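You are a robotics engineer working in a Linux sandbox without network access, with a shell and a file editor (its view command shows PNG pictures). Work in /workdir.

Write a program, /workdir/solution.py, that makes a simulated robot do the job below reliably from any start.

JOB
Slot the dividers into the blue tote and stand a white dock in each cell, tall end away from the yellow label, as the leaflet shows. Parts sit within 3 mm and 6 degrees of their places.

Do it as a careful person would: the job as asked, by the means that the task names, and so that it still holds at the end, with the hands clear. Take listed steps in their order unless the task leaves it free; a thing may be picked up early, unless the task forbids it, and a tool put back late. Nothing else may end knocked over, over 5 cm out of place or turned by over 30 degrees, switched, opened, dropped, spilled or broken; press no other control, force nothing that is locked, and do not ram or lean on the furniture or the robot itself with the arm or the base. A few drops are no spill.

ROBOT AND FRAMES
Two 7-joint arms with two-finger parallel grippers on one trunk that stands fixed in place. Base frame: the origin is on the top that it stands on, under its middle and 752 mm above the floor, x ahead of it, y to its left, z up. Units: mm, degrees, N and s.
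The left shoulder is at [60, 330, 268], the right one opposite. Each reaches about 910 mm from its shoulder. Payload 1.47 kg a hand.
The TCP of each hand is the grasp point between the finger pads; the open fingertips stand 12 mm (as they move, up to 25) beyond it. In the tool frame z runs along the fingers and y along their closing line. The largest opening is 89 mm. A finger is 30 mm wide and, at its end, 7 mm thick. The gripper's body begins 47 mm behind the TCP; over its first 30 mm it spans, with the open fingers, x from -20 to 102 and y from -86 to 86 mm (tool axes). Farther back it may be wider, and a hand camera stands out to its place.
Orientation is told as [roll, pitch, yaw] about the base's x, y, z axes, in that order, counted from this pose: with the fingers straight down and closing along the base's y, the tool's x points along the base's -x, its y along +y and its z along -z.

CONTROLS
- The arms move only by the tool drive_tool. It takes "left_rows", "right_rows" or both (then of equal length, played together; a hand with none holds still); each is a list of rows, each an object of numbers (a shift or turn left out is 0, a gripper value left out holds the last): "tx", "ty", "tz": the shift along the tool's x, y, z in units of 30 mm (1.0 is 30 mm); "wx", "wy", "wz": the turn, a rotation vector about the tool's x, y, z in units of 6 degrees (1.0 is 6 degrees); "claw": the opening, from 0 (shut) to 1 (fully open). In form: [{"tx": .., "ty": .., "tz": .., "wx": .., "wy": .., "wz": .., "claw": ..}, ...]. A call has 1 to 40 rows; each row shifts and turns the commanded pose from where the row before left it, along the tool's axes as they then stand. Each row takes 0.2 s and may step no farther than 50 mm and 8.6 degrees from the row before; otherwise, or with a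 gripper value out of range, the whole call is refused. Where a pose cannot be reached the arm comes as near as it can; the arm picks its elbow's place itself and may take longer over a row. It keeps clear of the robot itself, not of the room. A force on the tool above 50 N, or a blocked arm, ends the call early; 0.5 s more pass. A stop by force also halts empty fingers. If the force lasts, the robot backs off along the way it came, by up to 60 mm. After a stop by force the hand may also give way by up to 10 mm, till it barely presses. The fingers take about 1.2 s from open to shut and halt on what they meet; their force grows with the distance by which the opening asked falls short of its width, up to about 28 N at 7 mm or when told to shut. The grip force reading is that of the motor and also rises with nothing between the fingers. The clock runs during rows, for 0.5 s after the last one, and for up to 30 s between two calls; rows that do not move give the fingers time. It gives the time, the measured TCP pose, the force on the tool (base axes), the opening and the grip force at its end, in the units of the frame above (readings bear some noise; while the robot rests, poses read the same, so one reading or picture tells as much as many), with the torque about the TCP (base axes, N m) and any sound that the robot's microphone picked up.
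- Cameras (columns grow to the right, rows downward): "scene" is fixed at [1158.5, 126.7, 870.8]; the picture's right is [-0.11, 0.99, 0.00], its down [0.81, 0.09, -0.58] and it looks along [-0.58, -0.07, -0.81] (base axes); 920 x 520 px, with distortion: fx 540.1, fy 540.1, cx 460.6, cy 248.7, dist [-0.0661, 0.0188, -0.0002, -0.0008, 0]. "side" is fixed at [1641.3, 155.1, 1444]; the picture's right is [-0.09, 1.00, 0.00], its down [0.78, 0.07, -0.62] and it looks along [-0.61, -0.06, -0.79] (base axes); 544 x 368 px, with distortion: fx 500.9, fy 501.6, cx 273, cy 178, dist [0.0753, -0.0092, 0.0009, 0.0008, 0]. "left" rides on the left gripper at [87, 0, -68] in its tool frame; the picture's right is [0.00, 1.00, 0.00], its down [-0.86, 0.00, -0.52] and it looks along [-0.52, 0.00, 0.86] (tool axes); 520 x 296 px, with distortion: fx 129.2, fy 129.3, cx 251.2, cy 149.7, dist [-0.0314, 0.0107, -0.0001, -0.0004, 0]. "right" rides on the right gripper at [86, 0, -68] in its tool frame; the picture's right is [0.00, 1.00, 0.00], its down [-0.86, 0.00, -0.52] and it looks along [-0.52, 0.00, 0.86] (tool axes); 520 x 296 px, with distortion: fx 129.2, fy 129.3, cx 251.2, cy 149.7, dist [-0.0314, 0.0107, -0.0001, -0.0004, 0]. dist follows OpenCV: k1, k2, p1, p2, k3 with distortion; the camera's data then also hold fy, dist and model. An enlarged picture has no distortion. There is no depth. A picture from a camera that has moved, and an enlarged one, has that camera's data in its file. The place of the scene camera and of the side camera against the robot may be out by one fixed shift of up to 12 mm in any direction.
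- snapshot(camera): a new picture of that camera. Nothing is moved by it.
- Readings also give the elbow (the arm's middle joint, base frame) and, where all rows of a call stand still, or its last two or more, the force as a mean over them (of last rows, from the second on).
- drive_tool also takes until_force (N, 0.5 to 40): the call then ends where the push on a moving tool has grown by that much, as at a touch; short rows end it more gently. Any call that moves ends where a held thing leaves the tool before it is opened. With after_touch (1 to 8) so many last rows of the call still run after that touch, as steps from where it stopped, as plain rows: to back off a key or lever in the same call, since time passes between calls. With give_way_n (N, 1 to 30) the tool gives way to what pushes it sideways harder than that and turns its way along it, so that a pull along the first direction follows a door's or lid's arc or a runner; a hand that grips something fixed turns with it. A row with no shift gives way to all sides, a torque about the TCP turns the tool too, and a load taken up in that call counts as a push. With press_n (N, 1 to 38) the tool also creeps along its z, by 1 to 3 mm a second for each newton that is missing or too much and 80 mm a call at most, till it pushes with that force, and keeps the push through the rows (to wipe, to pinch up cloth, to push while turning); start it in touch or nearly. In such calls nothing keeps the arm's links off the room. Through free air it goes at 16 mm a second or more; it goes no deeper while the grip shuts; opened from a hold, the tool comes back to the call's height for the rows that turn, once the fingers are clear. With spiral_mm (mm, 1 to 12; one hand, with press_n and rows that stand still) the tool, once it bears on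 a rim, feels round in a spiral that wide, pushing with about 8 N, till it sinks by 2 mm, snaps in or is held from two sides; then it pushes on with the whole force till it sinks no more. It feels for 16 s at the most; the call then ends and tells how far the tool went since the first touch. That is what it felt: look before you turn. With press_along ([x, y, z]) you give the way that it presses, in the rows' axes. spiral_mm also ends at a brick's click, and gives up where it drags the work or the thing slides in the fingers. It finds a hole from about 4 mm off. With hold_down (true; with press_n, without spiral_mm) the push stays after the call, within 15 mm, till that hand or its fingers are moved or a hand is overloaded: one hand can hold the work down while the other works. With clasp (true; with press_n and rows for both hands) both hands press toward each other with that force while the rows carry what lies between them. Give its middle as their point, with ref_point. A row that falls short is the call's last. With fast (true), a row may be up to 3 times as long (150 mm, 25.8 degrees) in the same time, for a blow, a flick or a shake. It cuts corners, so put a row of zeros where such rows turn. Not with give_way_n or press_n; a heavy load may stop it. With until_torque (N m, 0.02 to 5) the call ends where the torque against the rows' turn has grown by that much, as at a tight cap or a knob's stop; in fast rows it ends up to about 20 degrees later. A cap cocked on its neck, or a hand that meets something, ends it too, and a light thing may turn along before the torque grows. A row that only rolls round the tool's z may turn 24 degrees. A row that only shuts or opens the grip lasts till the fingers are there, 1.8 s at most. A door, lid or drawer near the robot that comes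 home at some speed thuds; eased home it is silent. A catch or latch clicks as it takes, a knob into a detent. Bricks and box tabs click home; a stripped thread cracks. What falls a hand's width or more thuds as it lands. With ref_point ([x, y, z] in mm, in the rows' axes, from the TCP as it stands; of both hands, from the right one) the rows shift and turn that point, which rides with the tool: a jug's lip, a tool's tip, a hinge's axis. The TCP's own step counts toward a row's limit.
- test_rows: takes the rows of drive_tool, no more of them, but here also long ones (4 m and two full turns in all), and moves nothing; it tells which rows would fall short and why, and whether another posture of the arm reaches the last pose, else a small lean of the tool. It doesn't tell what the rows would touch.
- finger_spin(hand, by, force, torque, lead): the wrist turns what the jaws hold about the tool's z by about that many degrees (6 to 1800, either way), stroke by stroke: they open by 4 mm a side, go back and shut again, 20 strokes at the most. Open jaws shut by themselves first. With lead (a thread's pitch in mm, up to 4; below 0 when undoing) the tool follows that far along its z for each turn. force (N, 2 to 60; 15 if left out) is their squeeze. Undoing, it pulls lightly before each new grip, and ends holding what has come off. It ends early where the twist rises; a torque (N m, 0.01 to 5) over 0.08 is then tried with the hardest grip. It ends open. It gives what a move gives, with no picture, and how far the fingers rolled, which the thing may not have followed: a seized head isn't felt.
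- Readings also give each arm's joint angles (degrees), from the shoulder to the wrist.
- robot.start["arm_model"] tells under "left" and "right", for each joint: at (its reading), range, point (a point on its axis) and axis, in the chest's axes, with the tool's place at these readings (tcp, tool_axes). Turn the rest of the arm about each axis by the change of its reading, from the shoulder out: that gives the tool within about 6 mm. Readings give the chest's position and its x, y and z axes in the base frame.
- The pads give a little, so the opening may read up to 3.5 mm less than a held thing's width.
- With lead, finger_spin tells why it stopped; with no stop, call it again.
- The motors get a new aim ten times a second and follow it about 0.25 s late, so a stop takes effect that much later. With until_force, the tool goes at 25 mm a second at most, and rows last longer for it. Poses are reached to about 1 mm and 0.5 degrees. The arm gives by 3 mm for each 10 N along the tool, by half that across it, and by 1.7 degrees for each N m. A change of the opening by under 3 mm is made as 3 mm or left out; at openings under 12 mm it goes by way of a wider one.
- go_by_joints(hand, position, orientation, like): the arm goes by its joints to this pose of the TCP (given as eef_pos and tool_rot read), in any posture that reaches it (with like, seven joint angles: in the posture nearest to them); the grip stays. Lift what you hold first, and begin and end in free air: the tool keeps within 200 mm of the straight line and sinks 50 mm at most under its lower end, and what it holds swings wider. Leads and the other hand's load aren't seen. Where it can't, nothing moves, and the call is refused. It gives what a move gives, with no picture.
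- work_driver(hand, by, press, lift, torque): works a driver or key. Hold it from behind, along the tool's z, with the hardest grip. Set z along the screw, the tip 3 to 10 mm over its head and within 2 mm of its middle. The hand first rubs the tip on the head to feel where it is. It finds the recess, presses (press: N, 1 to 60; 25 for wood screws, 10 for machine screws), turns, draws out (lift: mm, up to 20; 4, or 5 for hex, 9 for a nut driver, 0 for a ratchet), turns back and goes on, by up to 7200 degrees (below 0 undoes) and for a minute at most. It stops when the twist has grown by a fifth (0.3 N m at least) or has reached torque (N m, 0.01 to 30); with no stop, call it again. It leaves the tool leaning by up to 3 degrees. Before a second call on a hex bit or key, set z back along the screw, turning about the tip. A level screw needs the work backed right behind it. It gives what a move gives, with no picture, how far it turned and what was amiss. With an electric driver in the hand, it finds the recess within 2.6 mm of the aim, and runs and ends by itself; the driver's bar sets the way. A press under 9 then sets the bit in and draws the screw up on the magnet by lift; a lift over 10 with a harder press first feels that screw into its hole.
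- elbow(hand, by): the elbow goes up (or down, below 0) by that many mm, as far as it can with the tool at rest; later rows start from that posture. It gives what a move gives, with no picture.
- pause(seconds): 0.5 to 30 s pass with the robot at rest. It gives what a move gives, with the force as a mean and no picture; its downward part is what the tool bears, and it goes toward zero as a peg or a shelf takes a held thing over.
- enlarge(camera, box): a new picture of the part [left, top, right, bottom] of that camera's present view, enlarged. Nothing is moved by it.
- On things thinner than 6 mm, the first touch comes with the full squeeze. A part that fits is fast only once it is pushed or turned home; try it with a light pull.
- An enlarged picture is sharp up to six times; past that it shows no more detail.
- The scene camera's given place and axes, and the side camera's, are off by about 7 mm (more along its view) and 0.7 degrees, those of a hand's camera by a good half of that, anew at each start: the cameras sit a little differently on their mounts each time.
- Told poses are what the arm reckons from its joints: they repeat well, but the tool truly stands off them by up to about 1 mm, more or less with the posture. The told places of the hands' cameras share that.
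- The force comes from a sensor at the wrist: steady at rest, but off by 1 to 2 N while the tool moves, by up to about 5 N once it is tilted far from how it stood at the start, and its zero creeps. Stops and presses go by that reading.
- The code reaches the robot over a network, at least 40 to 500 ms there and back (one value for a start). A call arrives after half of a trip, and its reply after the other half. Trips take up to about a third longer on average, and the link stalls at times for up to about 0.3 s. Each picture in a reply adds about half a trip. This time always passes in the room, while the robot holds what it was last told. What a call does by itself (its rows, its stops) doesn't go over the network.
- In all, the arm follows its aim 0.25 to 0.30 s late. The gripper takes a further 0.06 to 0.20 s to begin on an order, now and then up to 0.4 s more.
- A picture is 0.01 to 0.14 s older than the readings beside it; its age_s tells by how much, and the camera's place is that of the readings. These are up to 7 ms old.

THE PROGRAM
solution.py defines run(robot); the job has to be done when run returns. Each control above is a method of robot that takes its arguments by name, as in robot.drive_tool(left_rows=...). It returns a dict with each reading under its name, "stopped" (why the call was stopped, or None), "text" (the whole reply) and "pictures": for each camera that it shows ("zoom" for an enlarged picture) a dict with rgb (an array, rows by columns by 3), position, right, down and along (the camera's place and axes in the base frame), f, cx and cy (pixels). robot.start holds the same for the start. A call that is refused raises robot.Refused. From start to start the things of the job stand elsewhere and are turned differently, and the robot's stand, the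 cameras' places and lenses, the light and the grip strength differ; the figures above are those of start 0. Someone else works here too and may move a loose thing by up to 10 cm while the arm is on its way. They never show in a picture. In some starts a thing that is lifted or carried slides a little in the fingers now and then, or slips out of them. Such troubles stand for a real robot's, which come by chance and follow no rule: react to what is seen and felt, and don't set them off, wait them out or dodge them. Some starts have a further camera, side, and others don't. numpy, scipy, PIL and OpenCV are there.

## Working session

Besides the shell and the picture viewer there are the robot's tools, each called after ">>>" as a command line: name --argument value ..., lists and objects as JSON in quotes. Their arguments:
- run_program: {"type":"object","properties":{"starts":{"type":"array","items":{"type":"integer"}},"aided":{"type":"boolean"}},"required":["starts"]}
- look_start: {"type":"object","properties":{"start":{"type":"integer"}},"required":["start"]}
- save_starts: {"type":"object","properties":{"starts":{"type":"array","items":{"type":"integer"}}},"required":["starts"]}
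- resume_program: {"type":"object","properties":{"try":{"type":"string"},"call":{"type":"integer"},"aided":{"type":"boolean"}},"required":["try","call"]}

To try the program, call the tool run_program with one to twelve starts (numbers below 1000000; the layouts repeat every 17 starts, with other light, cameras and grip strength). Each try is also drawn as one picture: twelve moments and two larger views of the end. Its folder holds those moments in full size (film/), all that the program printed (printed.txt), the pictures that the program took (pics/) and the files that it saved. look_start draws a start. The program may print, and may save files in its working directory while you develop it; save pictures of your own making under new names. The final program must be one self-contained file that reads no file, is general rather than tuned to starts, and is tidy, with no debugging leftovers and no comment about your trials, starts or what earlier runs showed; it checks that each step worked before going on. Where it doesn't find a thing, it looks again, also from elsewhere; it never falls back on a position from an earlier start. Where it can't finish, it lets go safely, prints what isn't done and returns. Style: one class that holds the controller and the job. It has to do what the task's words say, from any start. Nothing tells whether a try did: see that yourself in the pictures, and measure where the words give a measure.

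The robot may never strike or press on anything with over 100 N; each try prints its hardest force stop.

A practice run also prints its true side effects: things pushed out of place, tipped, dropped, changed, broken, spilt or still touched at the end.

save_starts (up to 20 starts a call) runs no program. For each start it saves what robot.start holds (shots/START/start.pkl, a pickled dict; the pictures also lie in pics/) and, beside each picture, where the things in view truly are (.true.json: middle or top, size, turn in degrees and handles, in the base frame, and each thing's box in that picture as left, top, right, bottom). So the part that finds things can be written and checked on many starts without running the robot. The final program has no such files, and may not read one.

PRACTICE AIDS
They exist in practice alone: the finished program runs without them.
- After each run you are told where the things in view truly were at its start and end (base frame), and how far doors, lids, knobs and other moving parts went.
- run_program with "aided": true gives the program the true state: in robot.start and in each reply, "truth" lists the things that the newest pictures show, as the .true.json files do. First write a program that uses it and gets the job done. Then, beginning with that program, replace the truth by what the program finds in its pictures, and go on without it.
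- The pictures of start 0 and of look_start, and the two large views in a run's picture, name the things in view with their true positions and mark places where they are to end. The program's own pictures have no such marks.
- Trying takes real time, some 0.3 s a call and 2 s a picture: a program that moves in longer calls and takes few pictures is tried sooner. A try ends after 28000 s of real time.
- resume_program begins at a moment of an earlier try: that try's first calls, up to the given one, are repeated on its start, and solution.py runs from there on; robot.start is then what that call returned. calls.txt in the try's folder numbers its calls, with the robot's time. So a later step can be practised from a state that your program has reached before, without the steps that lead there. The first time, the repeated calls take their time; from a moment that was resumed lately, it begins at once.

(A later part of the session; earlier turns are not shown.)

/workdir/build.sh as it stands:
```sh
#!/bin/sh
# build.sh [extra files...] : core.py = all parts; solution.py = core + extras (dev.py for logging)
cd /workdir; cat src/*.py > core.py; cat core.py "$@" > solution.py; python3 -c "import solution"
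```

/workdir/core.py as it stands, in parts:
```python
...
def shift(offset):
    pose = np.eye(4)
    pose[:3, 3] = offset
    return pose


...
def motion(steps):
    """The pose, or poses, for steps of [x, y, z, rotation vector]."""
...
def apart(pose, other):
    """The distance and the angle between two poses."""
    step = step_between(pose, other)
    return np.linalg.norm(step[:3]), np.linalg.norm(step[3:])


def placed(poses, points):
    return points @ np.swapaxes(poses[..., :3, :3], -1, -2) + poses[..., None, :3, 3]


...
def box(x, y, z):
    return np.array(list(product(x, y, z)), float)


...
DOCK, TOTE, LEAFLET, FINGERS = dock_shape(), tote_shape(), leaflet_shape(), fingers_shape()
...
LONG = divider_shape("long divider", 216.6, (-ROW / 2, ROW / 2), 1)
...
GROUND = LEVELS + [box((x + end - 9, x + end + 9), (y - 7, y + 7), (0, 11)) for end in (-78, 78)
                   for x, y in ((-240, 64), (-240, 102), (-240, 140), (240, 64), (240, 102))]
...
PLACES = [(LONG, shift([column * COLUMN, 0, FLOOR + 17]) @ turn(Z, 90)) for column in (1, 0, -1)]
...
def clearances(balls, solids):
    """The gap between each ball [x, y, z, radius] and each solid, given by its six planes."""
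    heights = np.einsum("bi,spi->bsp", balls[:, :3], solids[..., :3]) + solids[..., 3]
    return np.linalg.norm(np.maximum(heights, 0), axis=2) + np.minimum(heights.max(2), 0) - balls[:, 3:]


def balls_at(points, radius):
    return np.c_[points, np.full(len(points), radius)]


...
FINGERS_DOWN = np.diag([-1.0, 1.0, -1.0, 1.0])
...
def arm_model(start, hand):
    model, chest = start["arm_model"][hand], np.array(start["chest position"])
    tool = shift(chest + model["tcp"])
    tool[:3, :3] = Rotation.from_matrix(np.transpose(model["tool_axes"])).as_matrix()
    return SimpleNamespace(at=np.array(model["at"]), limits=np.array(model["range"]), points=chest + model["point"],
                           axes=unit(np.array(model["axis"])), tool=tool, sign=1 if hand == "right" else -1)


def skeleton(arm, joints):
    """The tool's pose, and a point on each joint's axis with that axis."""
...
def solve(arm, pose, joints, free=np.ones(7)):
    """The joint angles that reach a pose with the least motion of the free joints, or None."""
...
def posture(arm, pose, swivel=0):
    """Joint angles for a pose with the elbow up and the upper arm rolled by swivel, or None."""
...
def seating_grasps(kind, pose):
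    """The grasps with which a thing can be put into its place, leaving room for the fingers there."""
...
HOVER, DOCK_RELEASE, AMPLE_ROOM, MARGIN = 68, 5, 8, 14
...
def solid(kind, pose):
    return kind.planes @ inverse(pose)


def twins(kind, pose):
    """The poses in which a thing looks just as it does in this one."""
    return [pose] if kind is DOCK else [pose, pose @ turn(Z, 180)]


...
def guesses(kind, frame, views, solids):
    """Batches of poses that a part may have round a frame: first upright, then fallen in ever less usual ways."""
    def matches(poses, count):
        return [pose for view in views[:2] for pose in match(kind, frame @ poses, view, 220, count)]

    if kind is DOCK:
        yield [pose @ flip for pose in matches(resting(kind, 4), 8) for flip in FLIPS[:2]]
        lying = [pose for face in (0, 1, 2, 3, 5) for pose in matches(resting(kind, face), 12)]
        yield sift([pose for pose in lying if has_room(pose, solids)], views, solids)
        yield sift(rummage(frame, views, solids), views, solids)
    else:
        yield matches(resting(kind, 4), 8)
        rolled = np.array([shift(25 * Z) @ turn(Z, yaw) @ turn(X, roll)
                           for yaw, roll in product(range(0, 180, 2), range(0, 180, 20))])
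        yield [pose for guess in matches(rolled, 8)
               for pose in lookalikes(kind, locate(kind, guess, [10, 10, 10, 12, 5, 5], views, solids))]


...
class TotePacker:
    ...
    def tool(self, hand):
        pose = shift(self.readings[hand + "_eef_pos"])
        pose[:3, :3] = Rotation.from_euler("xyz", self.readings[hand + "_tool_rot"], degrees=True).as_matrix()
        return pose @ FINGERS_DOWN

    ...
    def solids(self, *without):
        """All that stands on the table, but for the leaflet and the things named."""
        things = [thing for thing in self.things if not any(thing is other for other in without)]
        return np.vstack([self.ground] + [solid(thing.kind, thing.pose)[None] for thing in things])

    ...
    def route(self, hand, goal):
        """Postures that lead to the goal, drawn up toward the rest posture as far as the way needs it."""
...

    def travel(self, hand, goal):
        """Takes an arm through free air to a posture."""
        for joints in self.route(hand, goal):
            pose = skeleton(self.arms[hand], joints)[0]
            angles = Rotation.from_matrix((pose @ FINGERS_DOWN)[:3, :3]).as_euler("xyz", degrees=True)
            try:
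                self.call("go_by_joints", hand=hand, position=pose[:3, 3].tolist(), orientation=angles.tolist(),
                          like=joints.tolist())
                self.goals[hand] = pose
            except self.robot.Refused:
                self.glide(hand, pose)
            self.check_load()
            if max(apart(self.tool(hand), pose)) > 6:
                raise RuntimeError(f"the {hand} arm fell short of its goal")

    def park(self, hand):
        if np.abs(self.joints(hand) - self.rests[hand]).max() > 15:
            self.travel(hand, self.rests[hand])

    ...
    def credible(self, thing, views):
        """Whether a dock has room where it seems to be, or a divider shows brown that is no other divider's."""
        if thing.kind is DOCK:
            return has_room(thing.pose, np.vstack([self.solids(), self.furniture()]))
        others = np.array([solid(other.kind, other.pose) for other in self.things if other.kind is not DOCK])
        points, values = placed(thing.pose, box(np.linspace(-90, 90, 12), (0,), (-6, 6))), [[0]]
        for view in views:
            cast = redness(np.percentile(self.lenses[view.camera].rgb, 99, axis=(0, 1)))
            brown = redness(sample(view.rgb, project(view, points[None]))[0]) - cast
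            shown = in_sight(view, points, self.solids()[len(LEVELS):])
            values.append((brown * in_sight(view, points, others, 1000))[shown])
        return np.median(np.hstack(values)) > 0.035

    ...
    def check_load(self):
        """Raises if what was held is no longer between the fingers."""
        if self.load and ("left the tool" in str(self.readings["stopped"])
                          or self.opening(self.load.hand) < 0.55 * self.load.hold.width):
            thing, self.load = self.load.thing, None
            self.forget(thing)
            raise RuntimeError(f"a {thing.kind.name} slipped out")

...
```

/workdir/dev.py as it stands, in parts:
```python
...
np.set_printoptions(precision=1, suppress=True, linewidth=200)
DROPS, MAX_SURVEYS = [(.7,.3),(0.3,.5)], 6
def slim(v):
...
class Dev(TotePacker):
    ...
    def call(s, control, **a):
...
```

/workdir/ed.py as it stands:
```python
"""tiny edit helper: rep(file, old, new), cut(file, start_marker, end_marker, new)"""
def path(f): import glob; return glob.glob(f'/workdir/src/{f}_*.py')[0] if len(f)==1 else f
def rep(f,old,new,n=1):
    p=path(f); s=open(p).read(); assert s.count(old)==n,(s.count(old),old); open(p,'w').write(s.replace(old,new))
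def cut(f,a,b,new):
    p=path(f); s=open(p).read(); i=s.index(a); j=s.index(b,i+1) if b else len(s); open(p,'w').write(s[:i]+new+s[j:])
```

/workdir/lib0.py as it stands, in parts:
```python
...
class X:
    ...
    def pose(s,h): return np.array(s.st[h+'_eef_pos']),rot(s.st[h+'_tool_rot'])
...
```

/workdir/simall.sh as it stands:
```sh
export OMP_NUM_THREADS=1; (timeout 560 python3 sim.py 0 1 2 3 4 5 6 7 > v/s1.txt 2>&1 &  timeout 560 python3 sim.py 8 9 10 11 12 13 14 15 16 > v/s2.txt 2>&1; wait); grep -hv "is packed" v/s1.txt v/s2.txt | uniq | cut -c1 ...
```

View /workdir/v/a.png

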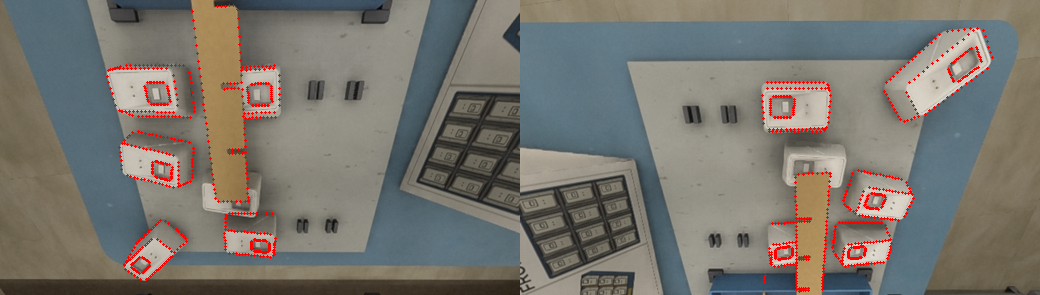

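```bash
cd /workdir && python3 - <<'E'
from ed import *
rep('e','for face in (0, 1, 2, 3, 5) for pose','for face in range(6) for pose')
cut('f','        others = np.array([solid(other.kind','        for view in views:','''        others = self.solids(*(other for other in self.things if other.kind is DOCK))[len(GROUND):]
        points, values = placed(thing.pose, box(np.linspace(-90, 90, 12), (0,), (-6, 6))), [[0]]
        free = (clearances(balls_at(points, 2), others) > 0).all(1)
''')
rep('f','values.append((brown * in_sight','values.append((brown * free * in_sight')
E
./build.sh dev.py; grep -n "REFUSED" -B8 -A3 runs/023_start209/log.txt | head -40 | cut -c1-240; sed -n 192,199p runs/023_start209/calls.txt | cut -c1-400;  sed -n 165,170p runs/023_start212/calls.txt | cut -c1-400; grep -c REFUSED runs/0[12]*/log.txt | grep -v ":0"
```

```text
68-  fit 204 line_up long divider 0.78 moved [-0.6 -0.1  0.4 -0.3  0.2 -0.1] ERR [-0.5  0.2 -0.5] yaw 0.6 tilt 90/91
69-  fit 205 line_up long divider 0.78 moved [ 0.1 -0.1  0.1 -0.2  0.  -0.1] ERR [-0.2 -0.1 -0.1] yaw 0.1 tilt 90/91
70-  lower True [-0.1  0.3 -0.4] opening 34.0 [-0.8  0.3  2.7]
71-  fit 206 put long divider 0.84 alt 0.84 moved [ 0.2 -0.1  0.3 -1.  -0.2  0.1] ERR [-0.5 -0.5  0.6] yaw -0.0 tilt 89/90
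72-  UNSEATED [ 0.2 -0.3 40.5 89.  -0.2 -0.1]
73-PICK 182 long divider right cost 20.0 0.0 1.3 [ 0.2 -0.3 40.5 89.  -0.2 -0.1] -> [ 0.  0. 21. 90.] lean 44 w 2.4 t 313.1 real 361 cpu 80 rss 269
74-  fit 207 pick long divider 0.81 alt 0.81 moved [-0.1 -0.  -1.5 -0.   0.2  0. ] ERR [-0.6  1.   0.6] yaw 0.1 tilt 89/90
75-  opening 2.2
76:REFUSED 196 go_by_joints it found no way there; nothing moved
77-Setback: the right arm fell short of its goal.
78-  stop 198 drive_tool stopped in row 16 (right hand): the force on the tool change [-0.3  0.   0.1]
79-  forget long divider [ 0.1  1.2 40.5 89.  -0.1  0.1]
--
88-Setback: a long divider could not be gripped.
89-SURVEY 231 [-51.8 -78.5 109.9] True real 518
90-  adopt long divider 0.86 [-7.7  2.9 38.3 87.   2.7  1.5] ERR [-0.2  0.2 -0.6] yaw -0.2 tilt 87/90
91-  LOST 303 []
92-PICK 248 long divider right cost 20.0 0.2 1.3 [-7.7  2.9 38.3 87.   2.7  1.5] -> [ 0.  0. 21. 90.] lean 42 w 2.4 t 450.4 real 620 cpu 149 rss 269
93-  fit 304 pick long divider 0.81 alt 0.81 moved [ 0.2  0.  -1.1  0.   0.2  0. ] ERR [-0.   1.3 -0.6] yaw -0.0 tilt 87/90
94-  stop 258 drive_tool stopped in row 1 (right hand): the held thing left the tool; [-0.7 -0.1  0.4]
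95-  opening 2.2
96:REFUSED 262 go_by_joints it found no way there; nothing moved
97-Setback: the right arm fell short of its goal.
98-  stop 264 drive_tool stopped in row 15 (right hand): the force on the tool change [-0.2 -0.4 -0.2]
99-  forget long divider [-7.6  4.1 38.3 87.   2.8  1.6]
--
117-Setback: a long divider could not be gripped.
118-SURVEY 329 [-62.2 -65.9 107.1] True real 903
119-  adopt long divider 0.86 [-10.8   8.2  38.7  87.1   9.2   8.6] ERR [-0.6  0.7 -0.2] yaw 0.6 tilt 87/90
120-  other long divider 0.47 [-14.2  21.4  21.   -0.    0.   12.8]
121-  LOST 454 []
122-PICK 346 long divider right cost 30.0 0.0 1.3 [-10.8   8.2  38.7  87.1   9.2   8.6] -> [ 0.  0. 21. 90.] lean 42 w 2.4 t 697.8 real 947 cpu 255 rss 269
123-  fit 455 pick long divider 0.81 alt 0.81 moved [ 1.   0.  -1.3  0.   0.1  0. ] ERR [ 0.1  2.2 -0.2] yaw 0.7 tilt 87/90
124-  opening 2.2
125:REFUSED 359 go_by_joints it found no way there; nothing moved
126-Setback: the right arm fell short of its goal.
127-  stop 361 drive_tool stopped in row 19 (right hand): the force on the tool change [-0.5 -0.6 -0.8]
128-  forget long divider [-10.1   9.7  38.7  87.1   9.2   8.7]
--
138-  fit 505 line_up long divider 0.78 moved [ 0.1  0.  -0.1 -0.   0.   0. ] ERR [-0.6  0.6  0.5] yaw 0.4 tilt 90/92
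192 330.6 s drive_tool
193 334.0 s drive_tool
194 335.6 s drive_tool
195 338.9 s drive_tool
196 340.7 s drive_tool
197 344.4 s drive_tool
198 345.8 s drive_tool
199 347.5 s drive_tool
165 271.2 s drive_tool
166 272.7 s drive_tool
167 276.1 s drive_tool
168 278.1 s drive_tool
169 281.5 s drive_tool
170 283.0 s drive_tool
runs/023_start209/log.txt:8
runs/023_start212/log.txt:1
```

```bash
cd /workdir && grep -h "^TOTE\|^LEAFLET\|  now" runs/023_start209/log.txt runs/023_start212/log.txt | cut -c1-140; grep -n "REFUSED" -B4 -A2 runs/023_start212/log.txt | cut -c1-200; cat > x4.py <<'E'
def run(robot):
    np.set_printoptions(precision=1, suppress=True, linewidth=200)
    r=robot.start; print([k for k in r]); print(r['right_joint angles'],r['right_eef_pos'],r['right_tool_rot'],r['left_joint angles'],r['left_eef_pos'])
    for pos,rot in [(np.array(r['right_eef_pos'])+[0,0,20],r['right_tool_rot'])]:
        try: q=robot.go_by_joints(hand='right',position=list(pos),orientation=list(rot),like=r['right_joint angles']); print(q['right_joint angles'])
        except robot.Refused as e: print(e)
    robot.snapshot(camera='scene')
E
./build.sh x4.py
```

```text
TOTE [586.6 132.5   1.1  -0.   -0.   38.2] leaflet [-42.5 210.3  -9.   -0.   -0.   -5.5] {'scene': array([-5.7,  9. ,  4.7, -0.1,  0.2,  0. 
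TOTE [611.1 170.6   3.    0.   -0.   48.2] leaflet [ 48.2 208.1  -9.   -0.    0.   -9.3] {'scene': array([-2.2,  8.7, -3.3, -0.2,  0. ,  0.2
62-  UNSEATED [  0.1  -0.6  41.   -0.1 128.7 125.7]
63-PICK 154 long divider right cost 30.0 0.0 1.3 [  0.1  -0.6  41.   -0.1 128.7 125.7] -> [-51.4   0.   21.   90. ] lean 46 w 2.4 t 244.4 real 311 cpu 58 rss 274
64-  fit 169 pick long divider 0.78 alt 0.78 moved [-0.1 -0.  -0.8 -0.  -0.4 -0. ] ERR [ 0.7 -1.1  1. ] yaw -0.2 tilt 91/90
65-  opening 2.3
66:REFUSED 168 go_by_joints it found no way there; nothing moved
67-Setback: the right arm fell short of its goal.
68-  stop 170 drive_tool stopped in row 14 (right hand): the force on the tool change [-1.5  0.3 -1.4]
```

>>> resume_program --try "023_start209" --call 195

```text
start 209: the program ran to its end; ended at 340 s after 2 calls; force stops 0; side effects: tt long1 is still touched; picture: runs/024_start209/film.png
truly, at the start (base frame, mm): long divider middle [358.0, 35.0, 17.0], turned 38.0 degrees; long divider middle [335.0, 65.0, 17.0], turned 38.0 degrees; long divider middle [311.0, 95.0, 17.0], turned 38.0 degrees; cross divider middle [736.0, 331.0, 17.0], turned 38.0 degrees; cross divider middle [712.0, 361.0, 17.0], turned 38.0 degrees; white charging dock middle [512.0, -43.0, 24.0], turned 43.0 degrees; white charging dock middle [449.0, -92.0, 24.0], turned 38.0 degrees; white charging dock middle [382.0, -176.0, 24.0], turned 56.0 degrees; white charging dock middle [457.0, 26.0, 24.0], turned 42.0 degrees; white charging dock middle [397.0, -21.0, 24.0], turned 39.0 degrees; white charging dock middle [337.0, -68.0, 24.0], turned 35.0 degrees; white charging dock middle [775.0, 163.0, 24.0], turned 39.0 degrees; white charging dock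 middle [859.0, 157.0, 22.0], turned 33.0 degrees; white charging dock middle [702.0, 415.0, 24.0], turned 105.0 degrees; white charging dock middle [721.0, 233.0, 24.0], turned 42.0 degrees; white charging dock middle [780.0, 279.0, 24.0], turned 36.0 degrees
truly, at the end (base frame, mm): long divider middle [358.0, 35.0, 17.0], turned 38.0 degrees; long divider middle [594.0, 122.0, 136.0], turned 38.0 degrees; long divider middle [628.0, 165.0, 21.0], turned -52.0 degrees; cross divider middle [736.0, 331.0, 17.0], turned 38.0 degrees; cross divider middle [712.0, 361.0, 17.0], turned 38.0 degrees; white charging dock middle [512.0, -43.0, 24.0], turned 43.0 degrees; white charging dock middle [449.0, -92.0, 24.0], turned 38.0 degrees; white charging dock middle [382.0, -176.0, 24.0], turned 56.0 degrees; white charging dock middle [457.0, 26.0, 24.0], turned 42.0 degrees; white charging dock middle [397.0, -21.0, 24.0], turned 39.0 degrees; white charging dock middle [337.0, -68.0, 24.0], turned 35.0 degrees; white charging dock middle [775.0, 163.0, 24.0], turned 39.0 degrees; white charging dock middle [859.0, 157.0, 22.0], turned 33.0 degrees; white charging dock middle [702.0, 415.0, 24.0], turned 105.0 degrees; white charging dock middle [721.0, 233.0, 24.0], turned 42.0 degrees; white charging dock middle [780.0, 279.0, 24.0], turned 36.0 degrees
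['stopped', 'text', 't', 'left_eef_pos', 'left_tool_rot', 'left_wrist_force', 'left_wrist_torque', 'left_opening', 'left_finger_force', 'left_joint angles', 'left_elbow', 'right_eef_pos', 'right_tool_rot', 'right_wrist_force', 'right_wrist_torque', 'right_opening', 'right_finger_force', 'right_joint angles', 'right_elbow', "right joints allow a turn about the tool's z of", 'chest position', 'chest axes', 'pictures', 'arm_model']
[26.4, 61.1, -0.7, 48.4, 43.3, 84.2, 157.9] [588.7, 108.4, 124.4] [43.7, 0.1, 38.2] [19.2, -33.2, 1.0, 96.6, 0.7, 116.6, 88.8] [274.9, 245.6, 518.2]
[26.2, 60.0, -0.6, 47.4, 43.1, 85.9, 159.3]
```

```bash
cd /workdir && cat > x4.py <<'E'
def run(robot):
    np.set_printoptions(precision=1, suppress=True, linewidth=200)
    r=robot.start; arm=arm_model(r,'right'); print(arm.limits.tolist()); tote=motion([586.6,132.5,1.1,0,0,38.2]); J=np.array(r['right_joint angles'])
    thing=tote@motion([0.2,-0.3,40.5,89,-0.2,-0.1]); now=skeleton(arm,J)[0]
    hold=min((h for h in seating_grasps(LONG,thing) if h.draw),key=lambda h:sum(apart(now,thing@h.start)))
    for t in twins(LONG,tote@PLACES[1][1]):
        for sw in (0,-30,30):
            p=posture(arm,t@hold.held,sw); a=None if p is None else solve(arm,shift(HOVER*Z)@t@hold.held,p); print(sw,p,a)
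    goal=solve(arm,shift(HOVER*Z)@tote@PLACES[1][1]@hold.held,posture(arm,tote@PLACES[1][1]@hold.held))
    for f in (1,.75,.5,.3,1):
        j=J+(goal-J)*f; pose=skeleton(arm,j)[0]; ang=Rotation.from_matrix((pose @ FINGERS_DOWN)[:3, :3]).as_euler("xyz", degrees=True)
        try: q=robot.go_by_joints(hand='right',position=pose[:3,3].tolist(),orientation=ang.tolist(),like=j.tolist()); print(f,j,pose[:3,3],q['right_joint angles'])
        except robot.Refused as e: print(f,j,pose[:3,3],e)
E
./build.sh x4.py
```

```text
(no output)
```

>>> resume_program --try "023_start209" --call 195

```text
start 209: the program ran to its end; ended at 344 s after 5 calls; force stops 0; side effects: tt long1 is still touched; picture: runs/025_start209/film.png
truly, at the start (base frame, mm): long divider middle [358.0, 35.0, 17.0], turned 38.0 degrees; long divider middle [335.0, 65.0, 17.0], turned 38.0 degrees; long divider middle [311.0, 95.0, 17.0], turned 38.0 degrees; cross divider middle [736.0, 331.0, 17.0], turned 38.0 degrees; cross divider middle [712.0, 361.0, 17.0], turned 38.0 degrees; white charging dock middle [512.0, -43.0, 24.0], turned 43.0 degrees; white charging dock middle [449.0, -92.0, 24.0], turned 38.0 degrees; white charging dock middle [382.0, -176.0, 24.0], turned 56.0 degrees; white charging dock middle [457.0, 26.0, 24.0], turned 42.0 degrees; white charging dock middle [397.0, -21.0, 24.0], turned 39.0 degrees; white charging dock middle [337.0, -68.0, 24.0], turned 35.0 degrees; white charging dock middle [775.0, 163.0, 24.0], turned 39.0 degrees; white charging dock middle [859.0, 157.0, 22.0], turned 33.0 degrees; white charging dock middle [702.0, 415.0, 24.0], turned 105.0 degrees; white charging dock middle [721.0, 233.0, 24.0], turned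 42.0 degrees; white charging dock middle [780.0, 279.0, 24.0], turned 36.0 degrees
truly, at the end (base frame, mm): long divider middle [358.0, 35.0, 17.0], turned 38.0 degrees; long divider middle [586.0, 133.0, 91.0], turned 128.0 degrees; long divider middle [628.0, 165.0, 21.0], turned -52.0 degrees; cross divider middle [736.0, 331.0, 17.0], turned 38.0 degrees; cross divider middle [712.0, 361.0, 17.0], turned 38.0 degrees; white charging dock middle [512.0, -43.0, 24.0], turned 43.0 degrees; white charging dock middle [449.0, -92.0, 24.0], turned 38.0 degrees; white charging dock middle [382.0, -176.0, 24.0], turned 56.0 degrees; white charging dock middle [457.0, 26.0, 24.0], turned 42.0 degrees; white charging dock middle [397.0, -21.0, 24.0], turned 39.0 degrees; white charging dock middle [337.0, -68.0, 24.0], turned 35.0 degrees; white charging dock middle [775.0, 163.0, 24.0], turned 39.0 degrees; white charging dock middle [859.0, 157.0, 22.0], turned 33.0 degrees; white charging dock middle [702.0, 415.0, 24.0], turned 105.0 degrees; white charging dock middle [721.0, 233.0, 24.0], turned 42.0 degrees; white charging dock middle [780.0, 279.0, 24.0], turned 36.0 degrees
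[[-175.0, 175.0], [-116.0, 118.0], [-175.0, 175.0], [-3.0, 181.0], [-175.0, 175.0], [-95.0, 178.0], [-175.0, 175.0]]
0 [40.3 61.5  0.  54.6 -0.  63.9 92.1] [40.3 57.2  0.  51.1 -0.  71.7 92.1]
-30 [ 54.7  65.2 -30.   53.5  29.4  67.5  80.7] [ 54.2  60.8 -31.2  50.1  27.9  74.9  81.7]
30 [ 25.9  65.2  30.   53.5 -29.4  67.5 103.5] [ 26.4  60.8  31.2  50.1 -27.9  74.9 102.4]
0 [ 42.3  62.    0.   53.7  -0.   64.3 -85.9] [ 42.3  57.8   0.   50.1  -0.   72.2 -85.9]
-30 [ 56.4  65.7 -30.   52.6  29.5  67.9 -97.2] [ 55.9  61.3 -31.1  49.1  28.   75.4 -96.1]
30 [ 28.1  65.7  30.   52.6 -29.5  67.9 -74.7] [ 28.6  61.3  31.1  49.1 -28.   75.4 -75.8]
1 [40.3 57.2  0.  51.1 -0.  71.7 92.1] [594.  123.1 102. ] it found no way there; nothing moved
0.75 [ 36.8  58.2  -0.2  50.4  10.8  74.8 108.5] [587.4 114.4  95. ] it found no way there; nothing moved
0.5 [ 33.3  59.1  -0.3  49.8  21.6  78.  125. ] [583.1 110.5  96.3] [33.3, 59.1, -0.1, 49.8, 21.3, 77.9, 125.2]
0.3 [ 30.6  59.9  -0.5  49.2  30.3  80.5 138.2] [582.7 109.5 103.4] [29.8, 59.8, 1.2, 49.4, 29.0, 79.9, 138.8]
1 [40.3 57.2  0.  51.1 -0.  71.7 92.1] [594.  123.1 102. ] [40.7, 57.3, -0.8, 51.0, 0.8, 71.7, 91.7]
```

```bash
cd /workdir && python3 - <<'E'
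from ed import *
cut('e','    def travel(','    def park(','''    def swing(self, hand, joints, halvings=2):
        """Moves an arm by its joints; a way that the robot refuses is tried in halves."""
        pose = skeleton(self.arms[hand], joints)[0]
        angles = Rotation.from_matrix((pose @ FINGERS_DOWN)[:3, :3]).as_euler("xyz", degrees=True)
        try:
            self.call("go_by_joints", hand=hand, position=pose[:3, 3].tolist(), orientation=angles.tolist(),
                      like=joints.tolist())
        except self.robot.Refused:
            if not halvings:
                raise
            for stop in ((self.joints(hand) + joints) / 2, joints):
                self.swing(hand, stop, halvings - 1)
        self.goals[hand] = pose
        self.check_load()
        if max(apart(self.tool(hand), pose)) > 6:
            raise RuntimeError(f"the {hand} arm fell short of its goal")

    def travel(self, hand, goal):
        """Takes an arm through free air to a posture."""
        for joints in self.route(hand, goal):
            self.swing(hand, joints)

''')
rep('dev.py',"DROPS, MAX_SURVEYS = [(.7,.3),(0.3,.5)], 6","DROPS, MAX_SURVEYS = [], 14")
E
./build.sh dev.py; sh simall.sh 2>&1 | tail -20 | cut -c1-200; ./build.sh dev.py
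```

```text
0 [] [ 24. 218. -12.   7.] [ 10. 202.  -9.   5.] lL0 lL0 lL0 cL3 cL6 dL1 dL0 dL0 dL1 dL1 dL0 dL1 dL8 dL*45:12 dL2 dR*45:0 dR0 LEAF130 dL*15:0 dL0 dL*30:1 dL1 LEAF-130 moves 72 37s
1 [] [ 26. 241. -13.   6.] [ 30. 205.  -9.   5.] lL0 lL0 lL0 cL6 cL11 dL1 dL0 dL0 dL1 dL1 dL0 dL6 dL11 dL13 dR*45:0 dR0 LEAF130 dL0 dL1 LEAF-130 moves 68 33s
2 [] [-19. 211.  -6.   1.] [-11. 206.  -9.   0.] lL0 lL0 lL1 cL8 cL3 dL1 dL0 dL0 dL1 dL1 dL0 dL3 dL10 dL*30:11 dL1 LEAF130 dL0 dL0 dL1 LEAF-130 moves 66 37s
3 [] [  4. 201.  -5.   1.] [ 13. 195.  -9.   1.] lR0 lR0 lR0 cR0 cR0 dR5 dL2 dL0 dL1 dL1 dR0 dR0 dR1 dR1 dR0 dR0 dR*15:0 dR1 moves 67 11s
4 [] [ 66. 223. -11.  -5.] [ 59. 203.  -9.  -6.] lL0 lL0 lL0 cL0 cL0 dL1 dL0 dL0 dL1 dL1 dL0 dL1 dL1 dL2 dL7 dL8 LEAF130 dL*30:0 dL1 LEAF-130 moves 60 19s
5 [] [-54. 222.  -9.  -6.] [-48. 211.  -9.  -7.] lL3 lR0 lL0 cL6 cL11 dR1 dL0 dL1 dL1 dL1 dR0 dL8 dL6 dR*45:0 dR1 LEAF130 dL0 dL*45:1 dL0 dL*45:0 dL1 LEAF-130 moves 92 48s
6 [] [ 47. 198.  -5.  -1.] [ 38. 190.  -9.  -1.] lL0 lL0 lL0 cL0 cL0 dL1 dL0 dL0 dL1 dL1 dL0 dL0 dL1 dL3 dL*30:5 dL1 dL*30:2 dL0 LEAF130 dL1 LEAF-130 moves 69 24s
7 [] [ 27. 203.  -5.   3.] [ 38. 192.  -9.   3.] lL0 lL0 lL0 cL0 cL0 dL1 dL0 dL0 dL1 dL1 dL0 dL0 dL1 dL1 dL8 dL2 LEAF130 dL1 LEAF-130 moves 56 15s
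8 [] [ 39. 202.  -8.  -9.] [ 47. 207.  -9.  -9.] lL0 lL0 lL0 cL0 cL0 dL1 dL0 dL0 dL1 dL1 dL0 dL0 dL1 dL1 dL*45:3 dL7 LEAF130 dL*45:0 dL0 LEAF-130 moves 62 22s
9 [] [-49. 209. -12.   3.] [-22. 200.  -9.   5.] lR0 lR0 lR0 cL0 cL0 dR1 dL1 dR0 dL1 dL1 dL0 dR0 dR1 dL1 dR0 dL1 dL1 moves 79 9s
10 [] [ 51. 222. -13.   9.] [ 65. 205.  -9.   7.] lL0 lL0 lL0 cL1 cL3 dL1 dL0 dL0 dL1 dL1 dL0 dL2 dL5 dL7 dL*30:5 dL0 dL*30:13 dL0 dL*60:13 dL1 moves 58 26s
11 [] [ 68. 203.  -9.  -4.] [ 70. 205.  -9.  -4.] lL0 lL0 lL0 cL0 cL0 dL1 dL0 dL0 dL1 dL1 dL0 dL0 dL3 dL1 dL0 dL2 dL*60:2 dL1 moves 54 12s
12 [] [ 64. 195. -12.   3.] [ 70. 188.  -9.   2.] lL0 lL0 lL0 cL0 cL0 dR1 dL0 dL0 dL1 dL1 dL0 dL0 dL2 dL2 dL0 dL2 dL*45:4 dL2 moves 59 13s
13 [] [ 11. 193. -13.   1.] [ 12. 202.  -9.   0.] lL0 lL0 lL0 cL6 cL13 dL1 dL0 dL0 dL1 dL1 dL0 dL4 dL7 dL11 dL9 dL*45:7 dL1 LEAF130 dL1 LEAF-130 moves 62 23s
14 [] [ 13. 218. -11.   6.] [ 19. 209.  -9.   5.] lL1 lL0 lL0 cL7 cL11 dR1 dL0 dL0 dL1 dL1 dL0 dL2 dL*30:10 dL1 dL*30:13 dL1 LEAF130 dL0 dL0 dL0 LEAF-130 moves 72 57s
15 [] [ -0. 210.  -8.  -4.] [  5. 192.  -9.  -3.] lL0 lL0 lL0 cL2 cL4 dL1 dL0 dL0 dL1 dL1 dL0 dL4 dL13 dL10 dL4 dL12 LEAF130 dL0 LEAF-130 moves 57 20s
16 [] [-26. 223. -14.   6.] [  8. 190.  -9.   2.] lR0 lR0 lR0 cL0 cL1 dL1 dL1 dL1 dR1 dR1 dL4 dR0 dL2 dR1 dL6 dR0 dR1 moves 77 10s
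```

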